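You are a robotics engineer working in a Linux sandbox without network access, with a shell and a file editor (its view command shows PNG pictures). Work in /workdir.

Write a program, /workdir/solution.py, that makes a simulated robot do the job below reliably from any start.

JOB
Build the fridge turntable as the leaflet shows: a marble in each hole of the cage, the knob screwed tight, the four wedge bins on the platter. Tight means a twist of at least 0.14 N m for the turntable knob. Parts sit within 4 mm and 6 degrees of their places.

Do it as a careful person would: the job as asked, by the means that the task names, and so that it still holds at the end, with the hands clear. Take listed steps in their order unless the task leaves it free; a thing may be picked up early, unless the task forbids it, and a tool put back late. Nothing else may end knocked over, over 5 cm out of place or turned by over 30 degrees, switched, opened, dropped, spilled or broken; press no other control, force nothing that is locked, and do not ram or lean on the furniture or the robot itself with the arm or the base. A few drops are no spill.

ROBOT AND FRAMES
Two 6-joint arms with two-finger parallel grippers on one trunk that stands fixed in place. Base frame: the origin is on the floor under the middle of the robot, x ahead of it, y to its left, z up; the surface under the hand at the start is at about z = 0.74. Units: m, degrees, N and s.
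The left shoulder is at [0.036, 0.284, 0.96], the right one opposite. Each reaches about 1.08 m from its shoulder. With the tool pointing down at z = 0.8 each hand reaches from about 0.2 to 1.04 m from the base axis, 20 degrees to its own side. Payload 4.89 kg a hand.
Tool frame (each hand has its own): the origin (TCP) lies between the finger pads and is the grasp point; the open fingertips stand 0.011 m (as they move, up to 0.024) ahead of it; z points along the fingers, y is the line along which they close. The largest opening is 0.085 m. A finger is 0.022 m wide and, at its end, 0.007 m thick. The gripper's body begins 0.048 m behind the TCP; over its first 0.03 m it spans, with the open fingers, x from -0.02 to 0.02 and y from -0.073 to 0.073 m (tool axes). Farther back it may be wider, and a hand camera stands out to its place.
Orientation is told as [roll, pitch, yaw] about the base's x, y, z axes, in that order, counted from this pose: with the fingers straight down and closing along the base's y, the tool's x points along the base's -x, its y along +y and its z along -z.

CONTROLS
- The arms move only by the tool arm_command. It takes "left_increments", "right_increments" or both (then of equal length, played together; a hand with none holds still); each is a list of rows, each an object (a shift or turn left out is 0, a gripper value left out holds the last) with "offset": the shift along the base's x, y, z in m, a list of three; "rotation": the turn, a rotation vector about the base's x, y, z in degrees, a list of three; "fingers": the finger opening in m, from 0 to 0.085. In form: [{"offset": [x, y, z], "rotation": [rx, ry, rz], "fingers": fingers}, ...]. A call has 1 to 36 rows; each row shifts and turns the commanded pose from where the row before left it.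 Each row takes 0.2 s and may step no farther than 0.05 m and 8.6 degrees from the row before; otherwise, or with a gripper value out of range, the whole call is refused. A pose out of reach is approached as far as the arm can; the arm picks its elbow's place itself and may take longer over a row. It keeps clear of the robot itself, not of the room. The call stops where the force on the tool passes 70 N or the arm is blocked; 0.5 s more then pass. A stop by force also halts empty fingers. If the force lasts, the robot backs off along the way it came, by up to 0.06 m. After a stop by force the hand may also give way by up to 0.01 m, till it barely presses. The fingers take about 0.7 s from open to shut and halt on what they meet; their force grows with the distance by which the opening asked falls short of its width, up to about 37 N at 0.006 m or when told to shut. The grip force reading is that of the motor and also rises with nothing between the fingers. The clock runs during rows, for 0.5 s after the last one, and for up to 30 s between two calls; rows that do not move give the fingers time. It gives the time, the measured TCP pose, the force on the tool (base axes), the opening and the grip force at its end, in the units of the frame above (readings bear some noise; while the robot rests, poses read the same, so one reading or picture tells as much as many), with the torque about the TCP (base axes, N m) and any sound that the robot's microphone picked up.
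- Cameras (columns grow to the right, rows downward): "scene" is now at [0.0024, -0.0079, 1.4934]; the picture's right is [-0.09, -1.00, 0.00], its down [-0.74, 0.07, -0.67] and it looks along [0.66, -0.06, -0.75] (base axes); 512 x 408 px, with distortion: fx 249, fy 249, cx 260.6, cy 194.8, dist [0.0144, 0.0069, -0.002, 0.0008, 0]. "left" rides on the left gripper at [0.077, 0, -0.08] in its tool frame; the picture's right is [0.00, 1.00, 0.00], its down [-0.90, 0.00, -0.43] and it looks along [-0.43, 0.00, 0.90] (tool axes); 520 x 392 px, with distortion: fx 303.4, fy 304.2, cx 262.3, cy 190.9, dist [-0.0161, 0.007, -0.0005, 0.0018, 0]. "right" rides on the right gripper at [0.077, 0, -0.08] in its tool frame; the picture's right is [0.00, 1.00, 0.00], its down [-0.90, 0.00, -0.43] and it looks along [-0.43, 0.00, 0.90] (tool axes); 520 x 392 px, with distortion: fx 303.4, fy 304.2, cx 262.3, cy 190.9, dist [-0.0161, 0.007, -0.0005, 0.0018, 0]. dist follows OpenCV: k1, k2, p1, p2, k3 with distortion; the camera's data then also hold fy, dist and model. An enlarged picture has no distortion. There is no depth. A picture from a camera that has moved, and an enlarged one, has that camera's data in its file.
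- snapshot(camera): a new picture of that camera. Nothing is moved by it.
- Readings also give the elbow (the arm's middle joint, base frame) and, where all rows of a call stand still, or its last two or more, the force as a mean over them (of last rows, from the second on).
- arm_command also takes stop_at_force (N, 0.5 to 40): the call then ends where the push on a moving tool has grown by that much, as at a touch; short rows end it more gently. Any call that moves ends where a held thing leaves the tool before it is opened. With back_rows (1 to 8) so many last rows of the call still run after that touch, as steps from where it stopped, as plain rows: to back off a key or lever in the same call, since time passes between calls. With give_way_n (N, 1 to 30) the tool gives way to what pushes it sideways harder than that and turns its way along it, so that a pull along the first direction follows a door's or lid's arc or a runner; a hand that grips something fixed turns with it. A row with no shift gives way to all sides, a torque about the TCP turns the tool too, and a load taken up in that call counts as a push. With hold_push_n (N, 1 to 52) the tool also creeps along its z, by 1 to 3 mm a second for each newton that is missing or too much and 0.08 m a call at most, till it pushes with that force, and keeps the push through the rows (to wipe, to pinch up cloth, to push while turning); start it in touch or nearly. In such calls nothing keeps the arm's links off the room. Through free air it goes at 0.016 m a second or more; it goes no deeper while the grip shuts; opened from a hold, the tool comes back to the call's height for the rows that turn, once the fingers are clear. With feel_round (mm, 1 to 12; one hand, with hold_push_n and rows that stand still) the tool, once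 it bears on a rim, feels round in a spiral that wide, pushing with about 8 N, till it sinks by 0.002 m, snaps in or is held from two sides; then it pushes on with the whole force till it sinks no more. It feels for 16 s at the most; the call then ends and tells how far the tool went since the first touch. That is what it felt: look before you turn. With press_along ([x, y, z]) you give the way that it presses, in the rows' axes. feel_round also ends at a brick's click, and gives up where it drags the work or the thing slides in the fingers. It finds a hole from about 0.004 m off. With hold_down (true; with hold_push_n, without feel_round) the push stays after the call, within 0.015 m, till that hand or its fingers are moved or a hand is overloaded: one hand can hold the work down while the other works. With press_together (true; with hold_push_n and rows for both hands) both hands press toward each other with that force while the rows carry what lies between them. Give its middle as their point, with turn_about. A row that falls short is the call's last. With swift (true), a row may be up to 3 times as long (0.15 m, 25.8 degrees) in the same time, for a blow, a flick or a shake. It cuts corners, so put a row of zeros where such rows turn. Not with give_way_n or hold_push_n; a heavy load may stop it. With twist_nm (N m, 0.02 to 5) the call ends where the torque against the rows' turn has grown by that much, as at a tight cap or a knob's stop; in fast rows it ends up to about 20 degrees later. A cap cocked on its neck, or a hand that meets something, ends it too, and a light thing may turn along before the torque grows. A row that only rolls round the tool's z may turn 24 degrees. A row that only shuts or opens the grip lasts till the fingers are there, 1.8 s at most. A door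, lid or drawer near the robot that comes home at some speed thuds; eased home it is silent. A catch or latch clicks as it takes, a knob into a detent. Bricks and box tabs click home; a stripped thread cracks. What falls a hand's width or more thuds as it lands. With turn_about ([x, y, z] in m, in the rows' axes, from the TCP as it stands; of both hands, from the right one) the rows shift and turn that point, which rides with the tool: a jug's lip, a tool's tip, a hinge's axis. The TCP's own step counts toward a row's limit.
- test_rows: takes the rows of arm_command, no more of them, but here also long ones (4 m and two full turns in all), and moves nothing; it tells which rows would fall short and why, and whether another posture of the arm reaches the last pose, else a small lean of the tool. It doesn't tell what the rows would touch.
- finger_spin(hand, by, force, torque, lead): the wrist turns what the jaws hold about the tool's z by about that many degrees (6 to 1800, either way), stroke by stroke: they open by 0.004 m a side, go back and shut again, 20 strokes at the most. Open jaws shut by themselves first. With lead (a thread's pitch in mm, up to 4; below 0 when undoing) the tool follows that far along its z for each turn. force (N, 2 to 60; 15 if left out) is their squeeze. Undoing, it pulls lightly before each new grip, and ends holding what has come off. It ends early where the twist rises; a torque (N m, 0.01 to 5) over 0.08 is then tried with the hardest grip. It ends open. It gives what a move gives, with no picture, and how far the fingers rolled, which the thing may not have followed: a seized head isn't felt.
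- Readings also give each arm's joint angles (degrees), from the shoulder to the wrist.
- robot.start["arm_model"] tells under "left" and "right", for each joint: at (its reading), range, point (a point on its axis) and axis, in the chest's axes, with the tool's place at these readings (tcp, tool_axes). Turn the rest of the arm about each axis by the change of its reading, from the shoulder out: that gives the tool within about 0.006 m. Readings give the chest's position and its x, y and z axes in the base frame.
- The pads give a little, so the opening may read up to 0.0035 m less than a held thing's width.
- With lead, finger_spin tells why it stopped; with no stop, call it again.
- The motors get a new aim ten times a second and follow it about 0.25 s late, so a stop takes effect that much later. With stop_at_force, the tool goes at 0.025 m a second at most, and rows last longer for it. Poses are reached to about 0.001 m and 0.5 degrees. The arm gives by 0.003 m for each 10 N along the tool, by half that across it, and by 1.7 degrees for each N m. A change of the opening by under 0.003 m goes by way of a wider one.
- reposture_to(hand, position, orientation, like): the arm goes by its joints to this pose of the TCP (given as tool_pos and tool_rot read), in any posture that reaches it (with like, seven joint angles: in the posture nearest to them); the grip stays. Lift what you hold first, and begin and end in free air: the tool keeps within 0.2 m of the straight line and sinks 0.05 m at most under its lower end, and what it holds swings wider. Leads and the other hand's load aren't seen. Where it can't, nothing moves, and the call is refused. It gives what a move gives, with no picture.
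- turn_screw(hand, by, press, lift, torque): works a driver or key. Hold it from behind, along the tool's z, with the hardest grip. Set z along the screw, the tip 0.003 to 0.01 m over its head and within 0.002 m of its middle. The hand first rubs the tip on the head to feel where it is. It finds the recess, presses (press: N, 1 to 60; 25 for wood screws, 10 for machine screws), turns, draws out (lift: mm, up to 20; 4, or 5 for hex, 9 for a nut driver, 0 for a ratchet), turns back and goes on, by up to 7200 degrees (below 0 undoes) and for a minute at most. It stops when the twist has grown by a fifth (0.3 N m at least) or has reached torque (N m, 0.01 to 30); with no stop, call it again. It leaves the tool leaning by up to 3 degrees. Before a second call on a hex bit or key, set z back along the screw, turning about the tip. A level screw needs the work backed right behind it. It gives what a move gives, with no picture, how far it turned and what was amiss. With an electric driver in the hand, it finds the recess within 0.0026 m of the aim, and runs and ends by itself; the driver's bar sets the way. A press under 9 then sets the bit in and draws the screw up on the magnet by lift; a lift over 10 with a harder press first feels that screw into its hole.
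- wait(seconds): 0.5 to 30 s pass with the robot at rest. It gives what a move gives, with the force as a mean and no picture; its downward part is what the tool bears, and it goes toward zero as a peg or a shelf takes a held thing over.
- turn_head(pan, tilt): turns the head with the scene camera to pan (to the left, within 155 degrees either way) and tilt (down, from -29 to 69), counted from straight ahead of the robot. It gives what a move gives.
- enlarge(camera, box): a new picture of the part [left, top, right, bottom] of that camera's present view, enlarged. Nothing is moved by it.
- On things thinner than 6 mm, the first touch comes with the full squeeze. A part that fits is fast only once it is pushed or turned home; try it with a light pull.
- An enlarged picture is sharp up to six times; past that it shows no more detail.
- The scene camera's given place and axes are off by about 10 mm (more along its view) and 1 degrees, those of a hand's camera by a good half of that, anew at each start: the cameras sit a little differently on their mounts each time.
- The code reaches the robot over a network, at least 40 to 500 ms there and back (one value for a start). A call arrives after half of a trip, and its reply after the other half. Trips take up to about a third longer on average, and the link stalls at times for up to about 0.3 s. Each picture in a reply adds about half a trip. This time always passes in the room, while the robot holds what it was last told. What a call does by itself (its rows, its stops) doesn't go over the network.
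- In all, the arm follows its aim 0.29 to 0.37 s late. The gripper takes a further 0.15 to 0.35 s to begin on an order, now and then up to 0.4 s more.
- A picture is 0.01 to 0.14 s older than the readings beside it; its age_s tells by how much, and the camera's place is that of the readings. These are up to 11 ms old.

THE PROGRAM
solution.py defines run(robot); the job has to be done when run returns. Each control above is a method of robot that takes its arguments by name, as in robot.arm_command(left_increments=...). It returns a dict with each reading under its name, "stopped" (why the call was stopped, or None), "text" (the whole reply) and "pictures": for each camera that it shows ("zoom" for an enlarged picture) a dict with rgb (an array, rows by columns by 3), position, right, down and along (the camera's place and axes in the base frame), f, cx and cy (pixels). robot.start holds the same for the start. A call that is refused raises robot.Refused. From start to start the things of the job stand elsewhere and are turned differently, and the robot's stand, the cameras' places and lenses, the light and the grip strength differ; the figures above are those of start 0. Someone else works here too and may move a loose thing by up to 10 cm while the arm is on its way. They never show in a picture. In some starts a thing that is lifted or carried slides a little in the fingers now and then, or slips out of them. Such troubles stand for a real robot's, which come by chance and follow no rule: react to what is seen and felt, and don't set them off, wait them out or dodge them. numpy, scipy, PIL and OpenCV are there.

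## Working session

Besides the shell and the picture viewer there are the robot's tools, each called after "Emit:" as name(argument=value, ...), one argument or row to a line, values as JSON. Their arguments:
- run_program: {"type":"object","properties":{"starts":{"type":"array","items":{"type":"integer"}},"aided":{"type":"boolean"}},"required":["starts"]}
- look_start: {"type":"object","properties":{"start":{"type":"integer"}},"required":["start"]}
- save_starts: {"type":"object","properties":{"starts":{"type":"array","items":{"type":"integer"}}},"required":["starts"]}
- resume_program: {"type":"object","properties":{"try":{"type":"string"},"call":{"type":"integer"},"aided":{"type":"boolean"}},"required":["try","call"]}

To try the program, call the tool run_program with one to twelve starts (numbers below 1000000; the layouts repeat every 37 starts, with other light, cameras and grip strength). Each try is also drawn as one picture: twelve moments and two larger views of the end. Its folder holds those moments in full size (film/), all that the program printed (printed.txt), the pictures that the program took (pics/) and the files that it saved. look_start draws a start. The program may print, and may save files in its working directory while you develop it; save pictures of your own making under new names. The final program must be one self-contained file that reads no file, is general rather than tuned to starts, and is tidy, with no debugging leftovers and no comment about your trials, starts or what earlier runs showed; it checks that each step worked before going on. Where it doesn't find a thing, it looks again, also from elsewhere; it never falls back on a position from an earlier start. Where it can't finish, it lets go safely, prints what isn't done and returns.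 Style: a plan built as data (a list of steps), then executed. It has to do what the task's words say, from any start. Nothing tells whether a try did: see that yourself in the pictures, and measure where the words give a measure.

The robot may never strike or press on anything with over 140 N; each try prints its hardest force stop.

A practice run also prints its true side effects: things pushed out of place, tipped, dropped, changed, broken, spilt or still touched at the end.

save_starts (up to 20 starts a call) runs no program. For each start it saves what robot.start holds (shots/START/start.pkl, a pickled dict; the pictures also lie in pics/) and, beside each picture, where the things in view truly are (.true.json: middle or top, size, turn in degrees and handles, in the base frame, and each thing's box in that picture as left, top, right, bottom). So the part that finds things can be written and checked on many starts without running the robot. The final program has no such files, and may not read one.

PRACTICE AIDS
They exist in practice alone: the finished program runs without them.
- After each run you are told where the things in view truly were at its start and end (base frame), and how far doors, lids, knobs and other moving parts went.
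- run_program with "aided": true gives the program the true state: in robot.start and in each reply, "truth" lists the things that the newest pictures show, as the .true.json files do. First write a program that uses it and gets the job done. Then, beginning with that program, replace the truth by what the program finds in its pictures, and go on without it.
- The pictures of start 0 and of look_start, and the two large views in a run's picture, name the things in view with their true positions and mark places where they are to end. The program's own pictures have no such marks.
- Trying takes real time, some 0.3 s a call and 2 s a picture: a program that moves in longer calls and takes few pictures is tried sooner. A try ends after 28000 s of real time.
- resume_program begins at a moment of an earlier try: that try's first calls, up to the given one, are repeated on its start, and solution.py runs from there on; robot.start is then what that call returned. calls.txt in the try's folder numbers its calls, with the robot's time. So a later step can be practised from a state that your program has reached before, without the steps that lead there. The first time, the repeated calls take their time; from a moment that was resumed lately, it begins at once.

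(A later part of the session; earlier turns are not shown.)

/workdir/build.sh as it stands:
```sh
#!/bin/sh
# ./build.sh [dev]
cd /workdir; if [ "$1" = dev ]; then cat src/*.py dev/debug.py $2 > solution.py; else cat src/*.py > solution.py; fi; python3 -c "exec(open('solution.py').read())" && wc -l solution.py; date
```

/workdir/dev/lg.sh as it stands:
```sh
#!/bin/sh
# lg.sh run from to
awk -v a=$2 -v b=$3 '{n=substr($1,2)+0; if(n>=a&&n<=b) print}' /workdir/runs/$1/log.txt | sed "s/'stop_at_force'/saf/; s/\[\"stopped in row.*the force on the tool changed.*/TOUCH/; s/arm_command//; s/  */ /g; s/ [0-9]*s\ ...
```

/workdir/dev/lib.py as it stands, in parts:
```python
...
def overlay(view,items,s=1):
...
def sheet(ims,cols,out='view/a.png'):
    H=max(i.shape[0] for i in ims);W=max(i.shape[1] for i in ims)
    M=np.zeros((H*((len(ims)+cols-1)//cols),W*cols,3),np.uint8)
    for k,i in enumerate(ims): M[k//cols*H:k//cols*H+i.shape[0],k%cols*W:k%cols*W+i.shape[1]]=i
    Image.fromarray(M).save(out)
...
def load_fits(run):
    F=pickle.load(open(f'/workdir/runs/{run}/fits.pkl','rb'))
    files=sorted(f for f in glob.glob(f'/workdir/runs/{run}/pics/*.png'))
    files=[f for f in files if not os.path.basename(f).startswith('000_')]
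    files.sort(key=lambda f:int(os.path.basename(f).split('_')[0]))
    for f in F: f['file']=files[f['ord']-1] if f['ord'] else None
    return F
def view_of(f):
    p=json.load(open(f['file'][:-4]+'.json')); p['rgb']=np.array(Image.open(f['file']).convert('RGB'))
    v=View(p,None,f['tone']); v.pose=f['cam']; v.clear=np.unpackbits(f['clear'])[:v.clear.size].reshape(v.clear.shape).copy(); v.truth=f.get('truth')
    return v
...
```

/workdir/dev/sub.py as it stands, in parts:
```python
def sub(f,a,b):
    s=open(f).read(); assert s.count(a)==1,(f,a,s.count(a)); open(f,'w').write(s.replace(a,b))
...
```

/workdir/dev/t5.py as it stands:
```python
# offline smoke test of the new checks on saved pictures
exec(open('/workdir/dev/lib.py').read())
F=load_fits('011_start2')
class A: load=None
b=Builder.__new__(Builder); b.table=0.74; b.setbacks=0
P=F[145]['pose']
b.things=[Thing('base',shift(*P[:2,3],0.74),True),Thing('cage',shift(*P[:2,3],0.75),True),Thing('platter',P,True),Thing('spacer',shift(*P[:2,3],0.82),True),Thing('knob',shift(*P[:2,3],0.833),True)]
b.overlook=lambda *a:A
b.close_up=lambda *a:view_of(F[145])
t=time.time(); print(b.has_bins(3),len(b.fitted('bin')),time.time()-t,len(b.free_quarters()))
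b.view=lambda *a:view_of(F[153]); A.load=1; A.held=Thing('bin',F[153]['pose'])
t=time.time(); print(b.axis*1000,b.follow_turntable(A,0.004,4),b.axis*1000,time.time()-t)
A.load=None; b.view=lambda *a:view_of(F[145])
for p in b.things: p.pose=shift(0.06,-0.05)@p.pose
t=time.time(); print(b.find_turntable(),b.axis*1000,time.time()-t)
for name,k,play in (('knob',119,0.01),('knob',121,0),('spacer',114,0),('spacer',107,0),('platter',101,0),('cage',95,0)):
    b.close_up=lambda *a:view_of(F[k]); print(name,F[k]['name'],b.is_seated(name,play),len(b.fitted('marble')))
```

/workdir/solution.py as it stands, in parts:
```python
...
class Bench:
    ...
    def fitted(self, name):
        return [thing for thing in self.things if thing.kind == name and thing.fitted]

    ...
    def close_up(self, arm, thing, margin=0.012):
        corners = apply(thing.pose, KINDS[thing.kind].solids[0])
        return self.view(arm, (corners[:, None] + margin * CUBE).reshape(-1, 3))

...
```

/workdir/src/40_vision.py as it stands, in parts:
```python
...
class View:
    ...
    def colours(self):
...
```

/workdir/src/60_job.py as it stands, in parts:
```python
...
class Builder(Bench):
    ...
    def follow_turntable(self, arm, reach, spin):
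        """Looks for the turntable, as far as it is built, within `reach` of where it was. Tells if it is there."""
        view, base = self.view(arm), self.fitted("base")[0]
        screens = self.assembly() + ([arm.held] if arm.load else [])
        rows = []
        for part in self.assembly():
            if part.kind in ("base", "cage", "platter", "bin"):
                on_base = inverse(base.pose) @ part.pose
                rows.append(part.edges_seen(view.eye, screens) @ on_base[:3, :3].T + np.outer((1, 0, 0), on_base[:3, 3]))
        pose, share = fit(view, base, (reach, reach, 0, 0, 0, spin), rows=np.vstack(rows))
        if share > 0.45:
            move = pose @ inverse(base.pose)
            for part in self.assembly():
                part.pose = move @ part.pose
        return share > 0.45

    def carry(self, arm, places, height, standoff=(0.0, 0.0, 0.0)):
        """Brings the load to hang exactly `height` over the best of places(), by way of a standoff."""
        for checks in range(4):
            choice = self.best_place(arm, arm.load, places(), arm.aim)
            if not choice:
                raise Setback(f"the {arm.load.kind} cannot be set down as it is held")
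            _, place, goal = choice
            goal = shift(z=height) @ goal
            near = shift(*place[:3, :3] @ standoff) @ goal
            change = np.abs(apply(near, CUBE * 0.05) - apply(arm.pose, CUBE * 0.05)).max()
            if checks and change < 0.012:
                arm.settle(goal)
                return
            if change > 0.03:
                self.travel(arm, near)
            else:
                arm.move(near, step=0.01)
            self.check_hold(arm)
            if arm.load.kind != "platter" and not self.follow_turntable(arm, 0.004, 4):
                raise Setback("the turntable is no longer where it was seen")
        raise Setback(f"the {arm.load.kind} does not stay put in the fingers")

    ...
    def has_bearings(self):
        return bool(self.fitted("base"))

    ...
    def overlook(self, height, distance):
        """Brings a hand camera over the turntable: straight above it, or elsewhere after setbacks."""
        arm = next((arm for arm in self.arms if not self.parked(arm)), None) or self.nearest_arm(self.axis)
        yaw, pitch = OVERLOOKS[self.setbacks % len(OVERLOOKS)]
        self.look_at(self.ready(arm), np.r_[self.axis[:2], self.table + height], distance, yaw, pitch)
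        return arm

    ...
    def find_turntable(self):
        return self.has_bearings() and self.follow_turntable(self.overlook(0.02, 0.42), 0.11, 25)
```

```bash
cd /workdir && cat dev/sub.py && python3 - <<'E'
exec(open('dev/sub.py').read())
sub('src/60_job.py','''        view, base = self.view(arm), self.fitted("base")[0]
''','''        base = self.fitted("base")[0]
        view = self.close_up(arm, base, 0.03 + reach)
''')
sub('src/60_job.py','''            if arm.load.kind != "platter" and not self.follow_turntable(arm, 0.004, 4):
''','''            blind = arm.load.kind in ("cage", "platter")
            if not blind and not self.follow_turntable(arm, 0.004, 4):
''')
sub('src/60_job.py','''        return self.has_bearings() and self.follow_turntable(self.overlook(0.02, 0.42), 0.11, 25)
''','''        """Searches round where the turntable was, first from afar, then closely."""
        return (self.has_bearings() and self.follow_turntable(self.overlook(0.02, 0.42), 0.11, 25)
                and self.follow_turntable(self.overlook(0.02, 0.28), 0.006, 4))
''')
E
./build.sh dev && python3 -c "import ast;ast.parse(open('solution.py').read())"; sed -i 's/^b.view=lambda \*a:view_of(F\[153\])/b.close_up=lambda *a:view_of(F[153])/; s/A.load=None; b.view=/A.load=None; b.close_up=/' dev/t5.py; python3 dev/t5.py
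```

```text
def sub(f,a,b):
    s=open(f).read(); assert s.count(a)==1,(f,a,s.count(a)); open(f,'w').write(s.replace(a,b))
def between(f,a,b,new):
    s=open(f).read(); assert s.count(a)==1,(f,a,s.count(a)); i=s.index(a); j=s.index(b,i+1) if b else len(s); open(f,'w').write(s[:i]+new+s[j:])
1560 solution.py
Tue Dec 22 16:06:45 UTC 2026
False 1 1.8717188835144043 3
[735.79 -98.64 740.  ] True [736.58 -99.03 740.  ] 0.18322181701660156
True [735.77 -98.65 740.  ] 0.6483047008514404
knob knob True 0
knob knob True 0
spacer spacer True 0
spacer spacer False 0
platter platter True 0
cage cage True 8
```

Emit:
run_program(
  starts=[4,5,6,7,8,9,10,11],
  aided=true,
)

```text
start 4: the program ran to its end; ended at 1069 s after 469 calls; force stops 0; side effects: none; picture: runs/013_start4/film.png
truly, at the start (base frame, m): turntable base middle [0.645, 0.032, 0.792], turned -93.0 degrees; marble cage middle [0.614, -0.163, 0.749], turned -94.0 degrees; marble middle [0.802, -0.055, 0.75], turned 89.0 degrees; marble middle [0.776, 0.266, 0.75], turned -180.0 degrees; marble middle [0.5, -0.062, 0.75], turned -80.0 degrees; marble middle [0.826, 0.166, 0.75], turned 134.0 degrees; marble middle [0.841, -0.106, 0.75], turned -93.0 degrees; marble middle [0.81, -0.226, 0.75], turned 159.0 degrees; marble middle [0.522, 0.102, 0.75], turned -155.0 degrees; marble middle [0.803, -0.106, 0.75], turned -99.0 degrees; turntable platter middle [0.505, 0.35, 0.765], turned 77.0 degrees; spacer middle [0.876, 0.012, 0.746], turned 103.0 degrees; wedge bin middle [0.629, -0.369, 0.767], turned 0.0 degrees; wedge bin middle [0.867, -0.327, 0.767], turned 84.0 degrees; wedge bin middle [0.903, 0.28, 0.767], turned -129.0 degrees; wedge bin middle [0.937, 0.446,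 0.767], turned 30.0 degrees
truly, at the end (base frame, m): turntable platter middle [0.644, 0.033, 0.795], turned 44.0 degrees; spacer middle [0.644, 0.033, 0.826], turned 101.0 degrees; wedge bin middle [0.722, 0.033, 0.801], turned -46.0 degrees; wedge bin middle [0.643, -0.045, 0.801], turned -137.0 degrees; wedge bin middle [0.567, 0.034, 0.801], turned 135.0 degrees; wedge bin middle [0.645, 0.11, 0.801], turned 44.0 degrees; turntable knob middle [0.644, 0.032, 0.848], turned 73.0 degrees
 | pics 133 cpu 89

start 5: the program ran to its end; ended at 1310 s after 604 calls; force stops 0; side effects: none; picture: runs/013_start5/film.png
truly, at the start (base frame, m): turntable base middle [0.585, 0.1, 0.792], turned -90.0 degrees; marble cage middle [0.546, -0.102, 0.749], turned -105.0 degrees; marble middle [0.825, 0.112, 0.75], turned 103.0 degrees; marble middle [0.698, -0.008, 0.75], turned -99.0 degrees; marble middle [0.768, -0.091, 0.75], turned 9.0 degrees; marble middle [0.83, 0.238, 0.75], turned -177.0 degrees; marble middle [0.831, 0.043, 0.75], turned 70.0 degrees; marble middle [0.746, -0.131, 0.75], turned 105.0 degrees; marble middle [0.775, -0.018, 0.75], turned -27.0 degrees; marble middle [0.789, 0.165, 0.759], turned 91.0 degrees; turntable platter middle [0.518, 0.41, 0.765], turned -133.0 degrees; spacer middle [0.755, -0.33, 0.746], turned -96.0 degrees; wedge bin middle [0.408, -0.28, 0.767], turned 76.0 degrees; wedge bin middle [0.733, -0.229, 0.767], turned -157.0 degrees; wedge bin middle [0.791, 0.332, 0.767], turned -118.0 degrees; wedge bin middle [0.792, 0.574, 0.767], turned 2.0 degrees
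truly, at the end (base frame, m): turntable platter middle [0.586, 0.099, 0.795], turned -167.0 degrees; spacer middle [0.586, 0.099, 0.826], turned -53.0 degrees; wedge bin middle [0.652, 0.059, 0.801], turned -76.0 degrees; wedge bin middle [0.545, 0.032, 0.801], turned -167.0 degrees; wedge bin middle [0.626, 0.163, 0.801], turned 13.0 degrees; wedge bin middle [0.52, 0.139, 0.801], turned 103.0 degrees; turntable knob middle [0.585, 0.099, 0.848], turned -93.0 degrees; chilli jar middle [0.553, -0.891, 0.779], turned -113.0 degrees
[419] setback: no loose marble is to be seen | pics 196 cpu 118

start 6: the program ran to its end; ended at 1594 s after 843 calls; force stops 0; side effects: none; picture: runs/013_start6/film.png
truly, at the start (base frame, m): turntable base middle [0.556, -0.002, 0.792], turned -83.0 degrees; marble cage middle [0.616, -0.191, 0.749], turned -91.0 degrees; marble middle [0.86, 0.095, 0.75], turned 73.0 degrees; marble middle [0.774, -0.106, 0.75], turned -179.0 degrees; marble middle [0.726, 0.084, 0.759], turned -121.0 degrees; marble middle [0.688, 0.026, 0.75], turned 22.0 degrees; marble middle [0.789, -0.014, 0.759], turned -166.0 degrees; marble middle [0.731, -0.079, 0.75], turned -140.0 degrees; marble middle [0.819, -0.108, 0.75], turned -115.0 degrees; marble middle [0.832, -0.211, 0.75], turned 23.0 degrees; turntable platter middle [0.547, 0.267, 0.765], turned -163.0 degrees; spacer middle [0.78, -0.159, 0.746], turned 77.0 degrees; wedge bin middle [0.48, -0.367, 0.767], turned -59.0 degrees; wedge bin middle [0.666, -0.346, 0.767], turned -103.0 degrees; wedge bin middle [0.833, 0.226, 0.767], turned 157.0 degrees; wedge bin middle [0.779, 0.379, 0.767], turned -112.0 degrees
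truly, at the end (base frame, m): turntable platter middle [0.556, -0.002, 0.795], turned 161.0 degrees; spacer middle [0.556, -0.002, 0.826], turned 89.0 degrees; wedge bin middle [0.486, -0.034, 0.801], turned 161.0 degrees; wedge bin middle [0.589, -0.072, 0.801], turned -111.0 degrees; wedge bin middle [0.626, 0.03, 0.801], turned -19.0 degrees; wedge bin middle [0.523, 0.068, 0.801], turned 71.0 degrees; turntable knob middle [0.556, -0.003, 0.848], turned -169.0 degrees
[171] setback: the marble cannot be set down as it is held | [472] setback: no loose marble is to be seen | [506] setback: the spacer is no longer where it was seen | [615] setback: no loose spacer is to be seen | [676] setback: the bin does not go down into its quarter | [793] setback: the bin does not go down into its quarter | pics 284 cpu 156

start 7: the program ran to its end; ended at 1259 s after 508 calls; force stops 0; side effects: none; picture: runs/013_start7/film.png
truly, at the start (base frame, m): turntable base middle [0.613, 0.01, 0.792], turned 5.0 degrees; marble cage middle [0.697, -0.291, 0.749], turned -173.0 degrees; marble middle [0.904, 0.057, 0.75], turned -2.0 degrees; marble middle [0.722, 0.012, 0.75], turned -86.0 degrees; marble middle [0.928, -0.356, 0.75], turned 155.0 degrees; marble middle [0.95, -0.004, 0.75], turned 29.0 degrees; marble middle [0.812, -0.185, 0.75], turned -142.0 degrees; marble middle [0.926, -0.264, 0.75], turned -74.0 degrees; marble middle [0.831, -0.245, 0.75], turned -19.0 degrees; marble middle [0.859, -0.35, 0.75], turned 61.0 degrees; turntable platter middle [0.573, 0.277, 0.765], turned -27.0 degrees; spacer middle [0.726, -0.149, 0.746], turned -174.0 degrees; wedge bin middle [0.556, -0.502, 0.767], turned 33.0 degrees; wedge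 bin middle [0.738, -0.48, 0.767], turned -152.0 degrees; wedge bin middle [0.879, 0.172, 0.767], turned -127.0 degrees; wedge bin middle [0.902, 0.414, 0.767], turned 17.0 degrees
truly, at the end (base frame, m): turntable platter middle [0.613, 0.011, 0.795], turned -48.0 degrees; spacer middle [0.613, 0.011, 0.826], turned -161.0 degrees; wedge bin middle [0.69, 0.007, 0.801], turned -48.0 degrees; wedge bin middle [0.609, -0.066, 0.801], turned -139.0 degrees; wedge bin middle [0.536, 0.017, 0.801], turned 132.0 degrees; wedge bin middle [0.618, 0.088, 0.801], turned 42.0 degrees; turntable knob middle [0.613, 0.011, 0.848], turned 98.0 degrees
[418] setback: the bin does not lie as expected | pics 149 cpu 95

start 8: the program ran to its end; ended at 1068 s after 605 calls; force stops 0; side effects: none; picture: runs/013_start8/film.png
truly, at the start (base frame, m): turntable base middle [0.65, 0.011, 0.792], turned -89.0 degrees; marble cage middle [0.596, -0.223, 0.749], turned -76.0 degrees; marble middle [0.87, -0.289, 0.75], turned -77.0 degrees; marble middle [0.526, -0.039, 0.75], turned 84.0 degrees; marble middle [0.77, -0.187, 0.75], turned -88.0 degrees; marble middle [0.878, 0.143, 0.75], turned -140.0 degrees; marble middle [0.858, -0.011, 0.75], turned 11.0 degrees; marble middle [0.866, -0.236, 0.75], turned 71.0 degrees; marble middle [0.707, -0.105, 0.75], turned -172.0 degrees; marble middle [0.794, -0.192, 0.75], turned -52.0 degrees; turntable platter middle [0.575, 0.264, 0.765], turned 89.0 degrees; spacer middle [0.872, -0.134, 0.746], turned -90.0 degrees; wedge bin middle [0.508, -0.412, 0.767], turned 136.0 degrees; wedge bin middle [0.703, -0.417, 0.767], turned 80.0 degrees; wedge bin middle [0.775, 0.239, 0.767], turned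 -120.0 degrees; wedge bin middle [0.967, 0.364, 0.767], turned 59.0 degrees
truly, at the end (base frame, m): turntable base middle [0.65, 0.011, 0.792], turned -89.0 degrees; marble cage middle [0.65, 0.012, 0.759], turned -75.0 degrees; marble middle [0.621, -0.04, 0.76], turned -64.0 degrees; marble middle [0.665, -0.043, 0.76], turned 122.0 degrees; marble middle [0.77, -0.187, 0.75], turned -88.0 degrees; marble middle [0.635, 0.067, 0.76], turned 157.0 degrees; marble middle [0.679, 0.062, 0.76], turned -109.0 degrees; marble middle [0.6, 0.04, 0.76], turned 42.0 degrees; marble middle [0.701, -0.017, 0.76], turned -105.0 degrees; marble middle [0.594, -0.004, 0.76], turned -44.0 degrees; turntable platter middle [0.575, 0.264, 0.765], turned 89.0 degrees; spacer middle [0.872, -0.134, 0.746], turned -90.0 degrees; wedge bin middle [0.508, -0.412, 0.767], turned 136.0 degrees; wedge bin middle [0.703, -0.417, 0.767], turned 80.0 degrees; wedge bin middle [0.775, 0.239, 0.767], turned -120.0 degrees; wedge bin middle [0.967, 0.364, 0.767], turned 59.0 degrees
[54] setback: the cage cannot be set down as it is held | [195] setback: the marble does not lie as expected | [225] setback: the marble does not lie as expected | [452] setback: the marble does not lie as expected | [465] setback: the marble does not lie as expected | [495] setback: the marble does not lie as expected | [525] setback: the marble does not lie as expected | [555] setback: the marble does not lie as expected | [585] setback: the marble does not lie as expected | [605] Not done: marble 8 in the cage; room for the platter; platter on the marbles; spacer on the post; knob on the | pics 245 cpu 132

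start 9: the program ran to its end; ended at 1232 s after 617 calls; force stops 0; side effects: none; picture: runs/013_start9/film.png
truly, at the start (base frame, m): turntable base middle [0.636, -0.016, 0.792], turned -93.0 degrees; marble cage middle [0.615, -0.268, 0.749], turned -76.0 degrees; marble middle [0.757, 0.062, 0.75], turned -145.0 degrees; marble middle [0.921, 0.091, 0.75], turned -92.0 degrees; marble middle [0.811, -0.258, 0.75], turned -152.0 degrees; marble middle [0.827, -0.178, 0.75], turned -180.0 degrees; marble middle [0.801, -0.057, 0.759], turned -95.0 degrees; marble middle [0.71, -0.14, 0.75], turned 128.0 degrees; marble middle [0.818, -0.218, 0.75], turned 77.0 degrees; marble middle [0.592, -0.139, 0.75], turned 10.0 degrees; turntable platter middle [0.605, 0.327, 0.765], turned 149.0 degrees; spacer middle [0.764, -0.182, 0.746], turned -105.0 degrees; wedge bin middle [0.433, -0.43, 0.767], turned 177.0 degrees; wedge bin middle [0.769, -0.445, 0.767], turned -9.0 degrees; wedge bin middle [0.931, 0.188, 0.767], turned 28.0 degrees; wedge bin middle [1.012, 0.334, 0.767], turned -12.0 degrees
truly, at the end (base frame, m): turntable platter middle [0.635, -0.016, 0.795], turned 119.0 degrees; spacer middle [0.636, -0.016, 0.826], turned -92.0 degrees; wedge bin middle [0.615, -0.089, 0.801], turned -151.0 degrees; wedge bin middle [0.71, -0.036, 0.801], turned -61.0 degrees; wedge bin middle [0.657, 0.059, 0.801], turned 29.0 degrees; wedge bin middle [0.561, 0.004, 0.801], turned 119.0 degrees; turntable knob middle [0.636, -0.016, 0.848], turned 82.0 degrees
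[85] setback: the marble cannot be set down as it is held | [327] setback: the marble does not lie as expected | [441] setback: no loose marble is to be seen | pics 197 cpu 115

start 10: the program ran to its end; ended at 1419 s after 610 calls; force stops 0; side effects: none; picture: runs/013_start10/film.png
truly, at the start (base frame, m): turntable base middle [0.64, 0.015, 0.792], turned -90.0 degrees; marble cage middle [0.666, -0.174, 0.749], turned -80.0 degrees; marble middle [0.518, 0.127, 0.75], turned 25.0 degrees; marble middle [0.874, -0.024, 0.75], turned -146.0 degrees; marble middle [0.795, -0.182, 0.75], turned 146.0 degrees; marble middle [0.772, 0.077, 0.759], turned -104.0 degrees; marble middle [0.565, 0.141, 0.75], turned 162.0 degrees; marble middle [0.872, 0.026, 0.75], turned 2.0 degrees; marble middle [0.806, 0.176, 0.75], turned -69.0 degrees; marble middle [0.79, -0.105, 0.75], turned 142.0 degrees; turntable platter middle [0.569, 0.328, 0.765], turned 42.0 degrees; spacer middle [0.411, -0.14, 0.746], turned 55.0 degrees; wedge bin middle [0.596, -0.396, 0.767], turned -97.0 degrees; wedge bin middle [0.803, -0.365, 0.767], turned -80.0 degrees; wedge bin middle [0.904, 0.21, 0.767], turned -85.0 degrees; wedge bin middle [0.823, 0.41, 0.767], turned 179.0 degrees
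truly, at the end (base frame, m): turntable platter middle [0.641, 0.015, 0.795], turned 16.0 degrees; spacer middle [0.641, 0.015, 0.826], turned 57.0 degrees; wedge bin middle [0.603, -0.051, 0.801], turned -163.0 degrees; wedge bin middle [0.708, -0.023, 0.801], turned -74.0 degrees; wedge bin middle [0.677, 0.081, 0.801], turned 16.0 degrees; wedge bin middle [0.572, 0.05, 0.801], turned 107.0 degrees; turntable knob middle [0.64, 0.015, 0.848], turned -85.0 degrees
[379] setback: no loose marble is to be seen | [488] setback: the bin does not go down into its quarter | pics 192 cpu 107

start 11: the program ran to its end; ended at 1132 s after 534 calls; force stops 0; side effects: none; picture: runs/013_start11/film.png
truly, at the start (base frame, m): turntable base middle [0.635, -0.05, 0.792], turned -90.0 degrees; marble cage middle [0.561, -0.247, 0.749], turned 8.0 degrees; marble middle [0.859, 0.013, 0.75], turned 86.0 degrees; marble middle [0.873, -0.137, 0.75], turned -180.0 degrees; marble middle [0.776, -0.147, 0.759], turned 1.0 degrees; marble middle [0.774, -0.278, 0.75], turned -163.0 degrees; marble middle [0.511, -0.048, 0.75], turned 122.0 degrees; marble middle [0.73, -0.257, 0.75], turned 105.0 degrees; marble middle [0.934, 0.091, 0.75], turned 122.0 degrees; marble middle [0.814, -0.005, 0.759], turned 148.0 degrees; turntable platter middle [0.616, 0.209, 0.765], turned -18.0 degrees; spacer middle [0.859, -0.239, 0.746], turned -141.0 degrees; wedge bin middle [0.422, -0.424, 0.767], turned -37.0 degrees; wedge bin middle [0.61, -0.418, 0.767], turned 50.0 degrees; wedge bin middle [0.826, 0.151, 0.767], turned -90.0 degrees; wedge bin middle [0.88, 0.303, 0.767], turned 85.0 degrees
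truly, at the end (base frame, m): turntable platter middle [0.635, -0.05, 0.795], turned -46.0 degrees; spacer middle [0.635, -0.05, 0.826], turned -128.0 degrees; wedge bin middle [0.714, -0.05, 0.801], turned -45.0 degrees; wedge bin middle [0.633, -0.127, 0.801], turned -137.0 degrees; wedge bin middle [0.559, -0.049, 0.801], turned 134.0 degrees; wedge bin middle [0.638, 0.027, 0.801], turned 43.0 degrees; turntable knob middle [0.635, -0.05, 0.848], turned 179.0 degrees
[337] setback: the spacer is no longer where it was seen | [360] setback: the spacer is no longer where it was seen | pics 159 cpu 99
```

```bash
cd /workdir; dev/lg.sh 013_start8 50 57 190 | grep -v "things pic"; dev/lg.sh 013_start8 190 196 190; dev/lg.sh 013_start8 448 466 190 | grep -v "things pic"; dev/lg.sh 013_start9 78 86 190| grep -v "things pic";  dev/lg.sh 013_start9 322 328 190| grep -v "things pic"; dev/lg.sh 013_start6 164 172 190| grep -v "things pic"
```

```text
[50] fit#20 take/measure cage q 1.00 at [ 596.4 -223. 748.9] moved [-0.3 0.1 0. ] tilt 0.0 yaw 14.2 col 0.70 ERR [ 0.4 0. -0.1] tt 0 yawerr 0.2
[52] right {saf: 4.0} [0.5997, -0.2229, 0.7729] [0.0, 34.8, -10.0] F [1.2, -0.1, 0.5] Tz 0.01 w 0.0502 []
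[54] taken w 0.033
[54] ## setback: the cage cannot be set down as it is held
[56] right {saf: 4.0} [0.6041, -0.2418, 0.773] [0.0, 34.9, -24.1] F [1.0, 0.5, -0.2] Tz -0.01 w 0.0334 TOUCH
[192] fit#60 inspect/triangulate marble q 0.63 at [ 771.6 -183.2 738.6] moved [ 1.2 3.2 -5.9] tilt 0.0 yaw 0.0 col 0.75 ERR [ 1.6 3.8 -11.4] tt 99
[192] take right marble [ 770. -186.3 749.9] lean 0 posture 0.637 4 open 0.036 gap 4.4
[195] fit#61 take/measure marble q 0.43 at [ 769.6 -186.6 749.9] moved [-0.4 -0.3 0. ] tilt 0.0 yaw 0.0 col 0.33 ERR [-0.4 0.4 -0.1] tt 99
[195] ## setback: the marble does not lie as expected
[449] fit#149 inspect/triangulate marble q 0.75 at [ 771.6 -183.6 739.9] moved [ 1. 3. -4.7] tilt 0.0 yaw 0.0 col 0.75 ERR [ 1.6 3.4 -10.1] tt 99
[449] take right marble [ 770.1 -186.5 750. ] lean 0 posture 0.637 4 open 0.036 gap 4.3
[452] fit#150 take/measure marble q 0.43 at [ 770. -186.5 750. ] moved [-0.1 -0. 0. ] tilt 0.0 yaw 0.0 col 0.33 ERR [-0. 0.5 -0. ] tt 99
[452] ## setback: the marble does not lie as expected
[455] fit#151 is_seated/sits cage q 0.84 at [650.8 12.1 758.9] moved [0. 0.6 0. ] tilt 0.0 yaw 15.3 col 0.78 ERR [ 0.8 0.1 -0.1] tt 0 yawerr 0.3
[455] fit#152 is_seated/sits cage q 0.86 at [650.8 12. 759. ] moved [ 0. -0. 0.1] tilt 0.4 yaw 15.3 col 0.78 ERR [ 0.8 0. -0. ] tt 0 yawerr 0.3
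[455] marbles 7 [0.0, 0.8, 0.8, 0.81, 0.82, 0.84, 0.86, 0.79]
[455] ## done: marble 7 in the cage
[459] fit#154 inspect/triangulate marble q 0.65 at [ 770.3 -186.3 746.6] moved [ 0.3 -0.3 -3.3] tilt 0.0 yaw 0.0 col 0.74 ERR [ 0.3 0.7 -3.4] tt 99
[462] fit#155 inspect/triangulate marble q 0.58 at [ 770.1 -186.1 747.6] moved [-0.2 0.3 1. ] tilt 0.0 yaw -0.0 col 0.68 ERR [ 0.1 0.9 -2.4] tt 99
[462] take right marble [ 770. -186.3 749.9] lean 0 posture 0.637 4 open 0.036 gap 4.4
[465] fit#156 take/measure marble q 0.43 at [ 769.7 -186.9 749.9] moved [-0.4 -0.5 0. ] tilt 0.0 yaw 0.0 col 0.34 ERR [-0.3 0.1 -0.1] tt 99
[465] ## setback: the marble does not lie as expected
[79] right {saf: 4.0} [0.8103, -0.2575, 0.7657] [0.1, 0.0, 48.0] F [0.4, -0.1, 0.2] Tz 0.01 w 0.0365 []
[81] taken w 0.02
[84] fit#28 carry/check_hold marble q 0.82 at [620.5 -72.4 792.7] moved [-1.2 0.1 2.3] tilt 0.2 yaw 27.0 col 0.80 ERR [-0.5 -0.4 0.7] tt 1
[85] fit#29 carry/follow_turntable base q 0.92 at [636. -15.5 791.5] moved [-0.3 0.2 0. ] tilt 0.0 yaw 0.3 col 0.16 ERR [-0. 0.5 -0.5] tt 0
[85] ## setback: the marble cannot be set down as it is held
[324] fit#112 inspect/triangulate marble q 0.88 at [922.8 89.5 744.1] moved [-1.3 -1.4 1. ] tilt 0.0 yaw -0.0 col 0.81 ERR [ 1.8 -1.5 -5.9] tt 0
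[324] take left marble [920.7 91.4 750. ] lean 12 posture 0.790 -74 open 0.036 gap 8.4
[327] fit#113 take/measure marble q 0.42 at [920.9 91.5 750. ] moved [0.1 0.1 0. ] tilt 0.0 yaw 0.0 col 0.80 ERR [-0.1 0.5 0. ] tt 0
[327] ## setback: the marble does not lie as expected
[166] fit#52 carry/check_hold marble q 0.86 at [526.8 -51.9 793.4] moved [0.6 0.4 2.2] tilt 0.3 yaw 3.6 col 0.79 ERR [ 0.8 0.1 -1.6] tt 1
[167] fit#53 carry/follow_turntable base q 0.80 at [556.2 -2.1 791.2] moved [0. 0.2 0. ] tilt 0.0 yaw 0.2 col 0.13 ERR [ 0.2 -0.1 -0.8] tt 0
[170] fit#54 carry/check_hold marble q 0.88 at [526.3 -53.7 792.1] moved [-0.6 -1.1 2.1] tilt 0.4 yaw 23.9 col 0.78 ERR [ 0.3 -0.7 1.1] tt 1
[171] fit#55 carry/follow_turntable base q 0.85 at [556.3 -2. 791.2] moved [0.1 0.1 0. ] tilt 0.0 yaw -0.2 col 0.14 ERR [ 0.3 0. -0.8] tt 0
[171] ## setback: the marble cannot be set down as it is held
```

```bash
cd /workdir && cat dev/reshow.py; python3 dev/reshow.py 3 013_start8:61 013_start8:60 013_start9:113 013_start9:28 013_start6:52 013_start6:54
```

```text
import sys; exec(open('/workdir/dev/lib.py').read())
cols=int(sys.argv[1]); ims=[]
for a in sys.argv[2:]:
    run,k=a.split(':'); f=load_fits(run)[int(k)]; v=view_of(f)
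    p,q=refit(f,v); rows=KINDS[f['name']].edge_rows if f.get('rows') is None else f['rows']
    im=overlay(v,[],1.5)
    pts=shown_edges(v,rows,p)[0]; good=match_edges(v,rows,p,1.5)[0]
    for P,c in ((pts,(255,0,0)),(good,(0,200,0))):
        for u in v.project(apply(p,P)): cv2.circle(im,tuple(((u+0.5)*1.5-0.5).round().astype(int).tolist()),1,c,-1)
    cv2.putText(im,a+' %.2f'%q,(5,20),0,0.7,(255,0,0),2); ims.append(im); print(a,q,true_err(f,p))
sheet(ims,cols)
013_start8:61 0.43333333333333335 [-0.38  0.42 -0.11]
013_start8:60 0.6333333333333333 [  1.58   3.77 -11.42]
013_start9:113 0.4166666666666667 [-0.13  0.48  0.03]
013_start9:28 0.8157894736842105 [-0.47 -0.44  0.72]
013_start6:52 0.8611111111111112 [ 0.82  0.13 -1.57]
013_start6:54 0.8823529411764706 [ 0.31 -0.7   1.1 ]
```

View /workdir/view/a.png

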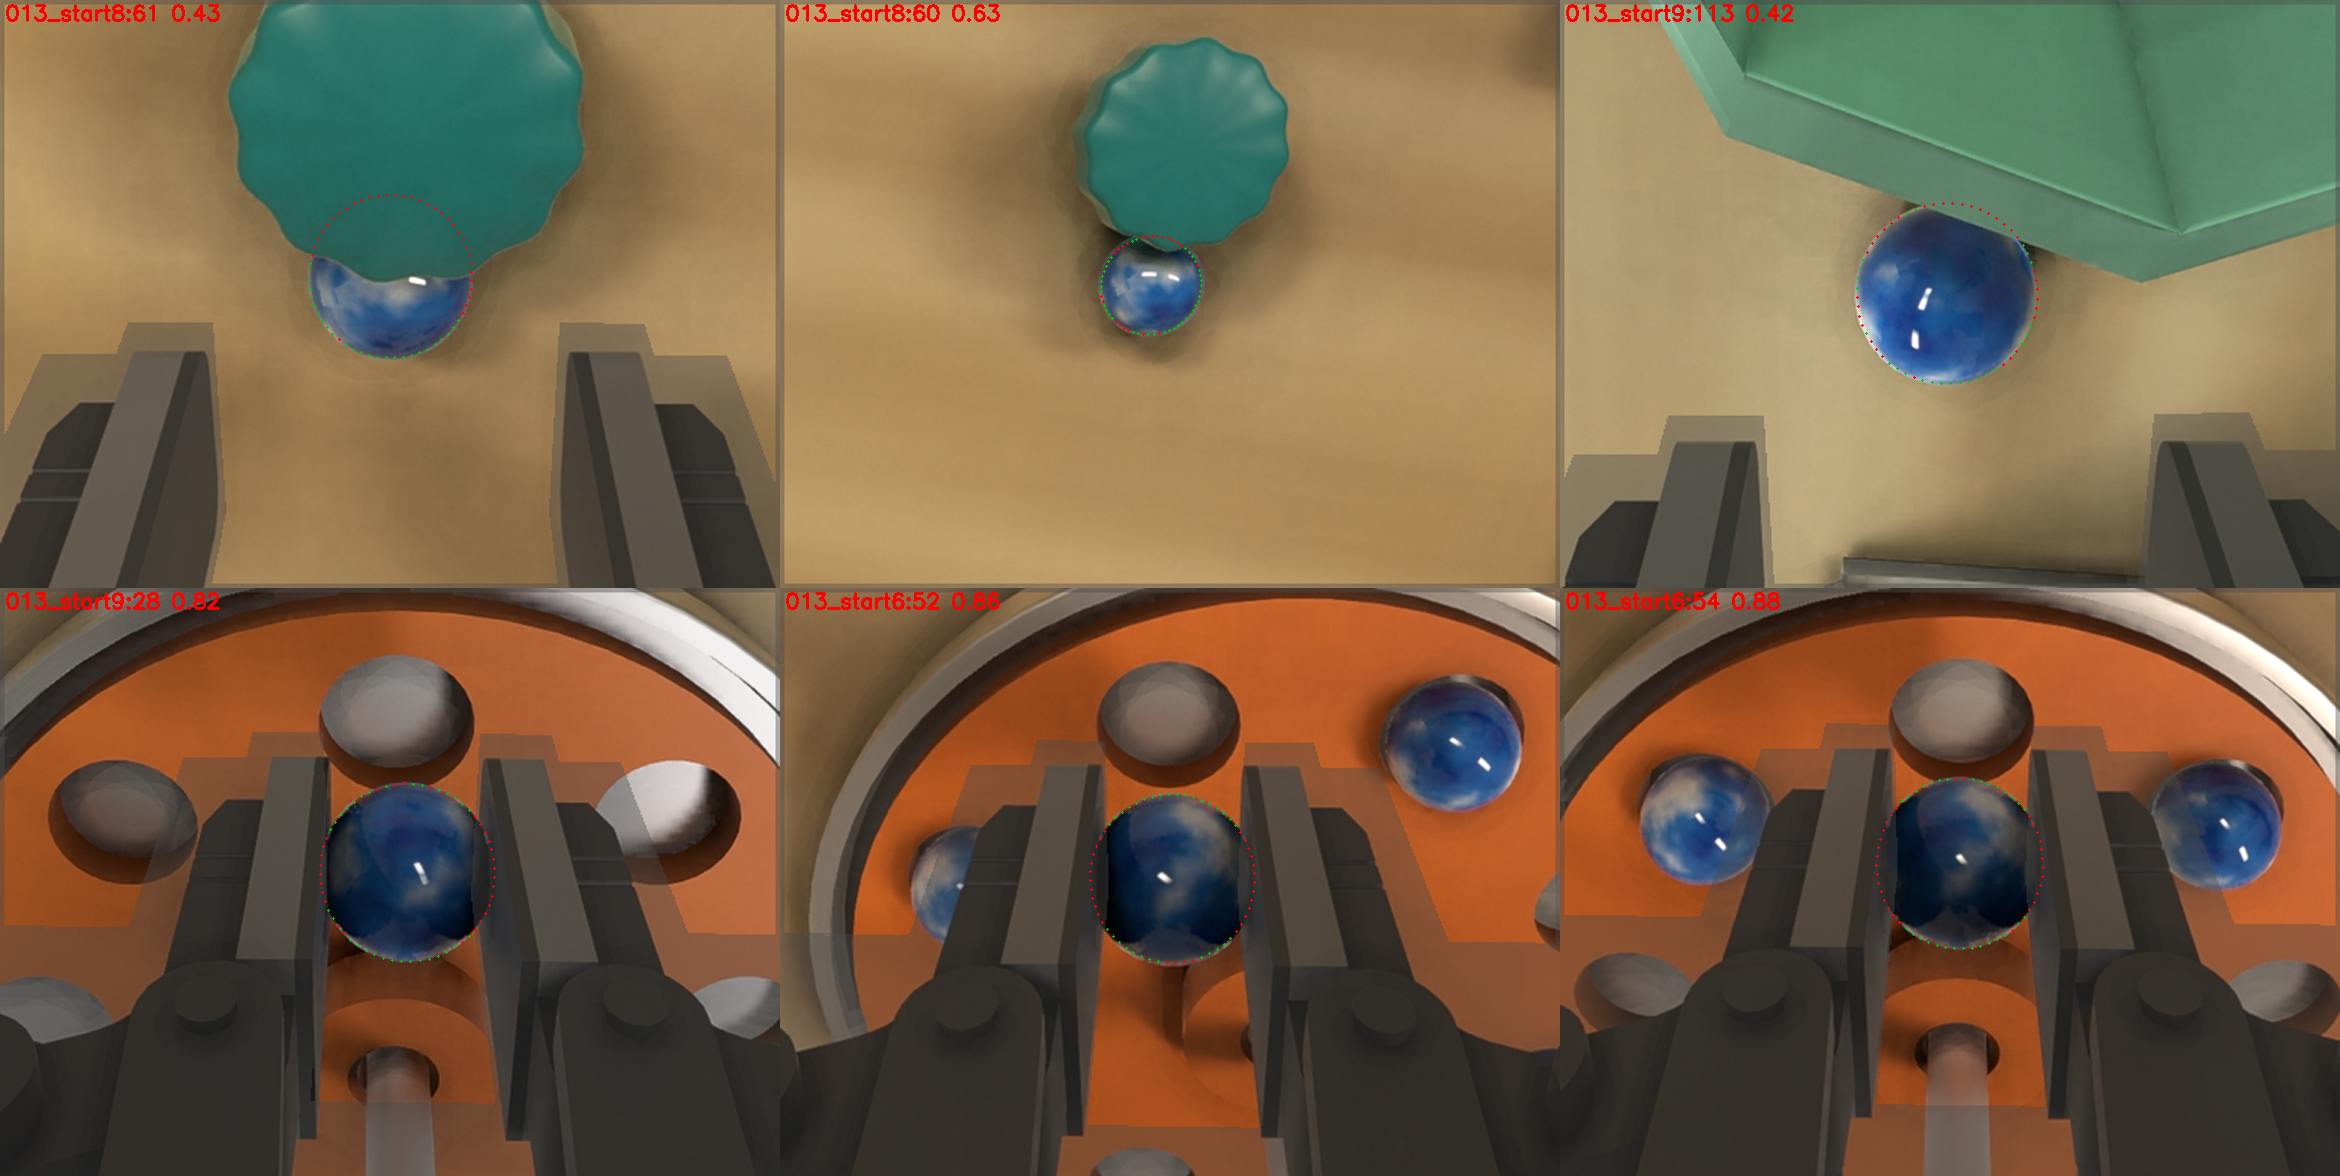

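```bash
cd /workdir && for s in 5 6 9 10; do echo == $s; grep "marbles \|done: marble [78]\|no loose" runs/013_start$s/log.txt | tail -7 | cut -c1-120; done
```

```text
== 5
[351 654s]   marbles 8 [0.82, 0.69, 0.74, 0.82, 0.81, 0.85, 0.84, 0.74]
[351 654s] ## done: marble 7 in the cage
[354 660s]   marbles 6 [0.21, 0.77, 0.7, 0.81, 0.86, 0.8, 0.78, 0.46]
[363 673s]   marbles 6 [0.23, 0.78, 0.68, 0.8, 0.84, 0.78, 0.77, 0.46]
[419 764s] ##   setback: no loose marble is to be seen
[422 769s]   marbles 8 [0.83, 0.69, 0.74, 0.82, 0.81, 0.88, 0.86, 0.73]
[422 769s] ## done: marble 8 in the cage
== 6
[373 636s] ## done: marble 7 in the cage
[407 692s]   marbles 7 [0.7, 0.78, 0.79, 0.83, 0.78, 0.8, 0.81, 0.13]
[416 704s]   marbles 7 [0.69, 0.79, 0.79, 0.83, 0.78, 0.8, 0.81, 0.12]
[472 788s] ##   setback: no loose marble is to be seen
[475 793s]   marbles 8 [0.61, 0.77, 0.79, 0.83, 0.91, 0.84, 0.81, 0.8]
[475 793s] ## done: marble 8 in the cage
[615 1029s] ##   setback: no loose spacer is to be seen
== 9
[330 573s]   marbles 7 [0.65, 0.78, 0.76, 0.78, 0.85, 0.78, 0.76, 0.0]
[339 584s]   marbles 7 [0.6, 0.78, 0.76, 0.78, 0.83, 0.78, 0.77, 0.0]
[376 644s]   marbles 7 [0.75, 0.44, 0.79, 0.78, 0.79, 0.86, 0.85, 0.82]
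[385 655s]   marbles 7 [0.75, 0.42, 0.79, 0.79, 0.79, 0.86, 0.85, 0.82]
[441 739s] ##   setback: no loose marble is to be seen
[444 745s]   marbles 8 [0.81, 0.78, 0.78, 0.83, 0.82, 0.76, 0.77, 0.78]
[444 745s] ## done: marble 8 in the cage
== 10
[286 594s]   marbles 7 [0.79, 0.77, 0.75, 0.82, 0.79, 0.68, 0.63, 0.0]
[286 594s] ## done: marble 7 in the cage
[314 653s]   marbles 7 [0.79, 0.79, 0.74, 0.82, 0.79, 0.7, 0.64, 0.41]
[323 668s]   marbles 7 [0.79, 0.78, 0.75, 0.81, 0.79, 0.71, 0.64, 0.43]
[379 770s] ##   setback: no loose marble is to be seen
[382 776s]   marbles 8 [0.83, 0.8, 0.71, 0.8, 0.88, 0.86, 0.81, 0.82]
[382 776s] ## done: marble 8 in the cage
```

```bash
cd /workdir && for a in "5 354" "6 407" "9 376" "10 314"; do set -- $a; dev/lg.sh 013_start$1 $2 $2 100 | grep fit | tail -1; done
```

```text
[354] fit#125 is_seated/sits cage q 0.77 at [585.1 99.3 758.4] moved [ 0.3 -0.1 -0.7] tilt 0.2 yaw -
[407] fit#137 is_seated/sits cage q 0.79 at [555.7 -2.9 758.3] moved [ 0.2 -0.1 -0.4] tilt 0.1 yaw 1
[376] fit#128 is_seated/sits cage q 0.82 at [636.3 -15. 758.6] moved [ 0.1 0.1 -0.4] tilt 0.1 yaw -1
[314] fit#110 is_seated/sits cage q 0.79 at [640.3 14.4 758.5] moved [ 0.1 -0. -0.1] tilt 0.2 yaw 14
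```

```bash
cd /workdir && cat > dev/mshow.py <<'E'
import sys; exec(open('/workdir/dev/lib.py').read())
cols=int(sys.argv[1]); ims=[]; C={}
for a in sys.argv[2:]:
    run,k,*col=a.split(':'); 
    if run not in C: C[run]=load_fits(run)
    f=C[run][int(k)]; v=view_of(f)
    ims.append(overlay(v,[(f['name'],f['pose'])] if f['name'] else f['things']))
    cv2.putText(ims[-1],a,(5,20),0,0.6,(255,0,0),2)
    for c in col: ims.append(np.dstack([v.colours[c]*255]*3).astype(np.uint8))
sheet(ims,cols)
E
python3 dev/mshow.py 2 013_start5:125 013_start6:137 013_start9:128 013_start10:110
```

```text
(no output)
```

View /workdir/view/a.png

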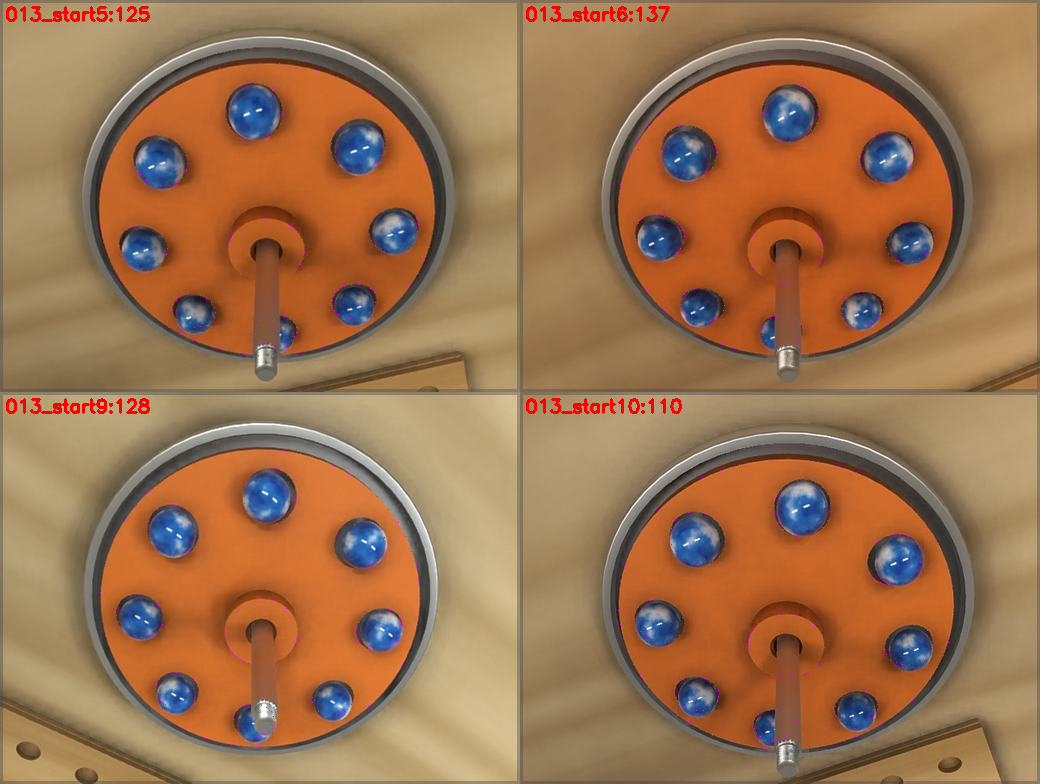

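```bash
cd /workdir && dev/lg.sh 013_start6 500 640 330 | grep  "things pic\|##\|measure" | sed 's/lea([^)]*) boa([^)]*)//' | cut -c1-150; dev/lg.sh 013_start11 330 390 330 | grep  "things pic\|##\|measure"| sed 's/lea([^)]*) boa([^)]*)//'| cut -c1-150
```

```text
[502] ## done: platter on the marbles
[506] things pic 174  bin(666,-346) bin(780,378) bin(482,-368) bin(834,224) kno(838,-300)
[506] ## setback: the spacer is no longer where it was seen
[526] things pic 180  bin(832,230) bin(774,384) bin(666,-348) bin(482,-366) kno(836,-298) spa(780,-156)
[529] things pic 186  bin(832,230) bin(774,384) bin(666,-348) bin(482,-366) kno(838,-300) spa(780,-158)
[530] fit#173 inspect/measure spacer q 0.83 at [ 780. -158. 745.7] moved [ 0. -0. 0.] tilt 0.0 yaw 0.0 col 0.43 ERR [ 0. 1. -0.3] tt 0
[533] fit#174 take/measure spacer q 1.00 at [ 780.3 -158.5 745.7] moved [ 0.3 -0.5 0. ] tilt 0.0 yaw 0.0 col 1.00 ERR [ 0.3 0.5 -0.3] tt 0
[567] things pic 196  bin(832,230) bin(774,384) bin(666,-348) bin(482,-366) kno(836,-298)
[574] things pic 203  bin(832,230) bin(774,384) bin(666,-348) bin(482,-366) kno(836,-298)
[577] things pic 209  bin(832,230) bin(774,384) bin(666,-348) bin(482,-366) kno(836,-300)
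[580] things pic 210  bin(832,230) bin(774,384) bin(666,-348) bin(482,-366) kno(838,-302)
[584] things pic 211  bin(774,384) bin(666,-348) bin(482,-366) kno(838,-302) bin(836,226)
[587] things pic 212  bin(774,384) bin(666,-348) bin(482,-366) kno(838,-302) bin(836,226)
[591] things pic 213  bin(774,384) bin(482,-366) kno(838,-302) bin(836,226) bin(666,-342)
[594] things pic 214  bin(774,384) bin(482,-366) kno(838,-302) bin(836,226) bin(668,-346)
[598] things pic 215  bin(482,-366) kno(838,-302) bin(668,-346) bin(834,226) bin(778,380)
[601] things pic 216  bin(482,-366) kno(838,-302) bin(668,-346) bin(834,226) bin(780,378)
[605] things pic 217  kno(838,-302) bin(668,-346) bin(834,226) bin(780,378) bin(482,-364)
[608] things pic 218  kno(838,-302) bin(668,-346) bin(834,226) bin(780,378) bin(482,-368)
[612] things pic 219  kno(838,-302) bin(668,-346) bin(834,226) bin(780,378) bin(482,-368)
[615] things pic 220  kno(838,-302) bin(668,-346) bin(834,226) bin(780,378) bin(482,-368)
[615] ## setback: no loose spacer is to be seen
[618] ## done: spacer on the post
[622] things pic 222  bin(668,-346) bin(834,226) bin(780,378) bin(482,-368) kno(838,-302)
[623] fit#200 inspect/measure knob q 0.96 at [ 837.1 -301.1 754.7] moved [-0.9 0.9 0. ] tilt 0.0 yaw -18.3 col 0.96 ERR [ 0.1 0.9 -0.3] tt 0 yawerr -0
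[626] fit#201 take/measure knob q 0.91 at [ 836.6 -301.4 754.7] moved [-0.5 -0.3 0. ] tilt 0.0 yaw -18.1 col 0.98 ERR [-0.4 0.6 -0.3] tt 0 yawerr -0.1
[333] ## done: platter on the marbles
[337] things pic 99  bin(422,-426) bin(608,-420) kno(718,-194) bin(826,152) bin(878,300)
[337] ## setback: the spacer is no longer where it was seen
[357] things pic 105  bin(826,150) bin(610,-420) bin(880,302) bin(422,-426) kno(716,-196) spa(858,-240)
[360] things pic 111  bin(826,150) bin(610,-420) bin(880,302) bin(422,-426) kno(716,-196)
[360] ## setback: the spacer is no longer where it was seen
[380] things pic 117  bin(826,150) bin(610,-420) bin(880,302) bin(422,-426) kno(716,-196) spa(858,-240)
[383] things pic 123  bin(826,150) bin(610,-420) bin(880,302) bin(422,-426) kno(716,-196) spa(860,-240)
[384] fit#129 inspect/measure spacer q 0.89 at [ 859.7 -239.1 746.2] moved [-0.3 0.9 0. ] tilt 0.0 yaw 0.0 col 0.37 ERR [ 0.7 -0.1 0.2] tt 0
[387] fit#130 take/measure spacer q 1.00 at [ 859.6 -239.1 746.2] moved [-0.2 -0. 0. ] tilt 0.0 yaw 0.0 col 0.98 ERR [ 0.6 -0.1 0.2] tt 0
```

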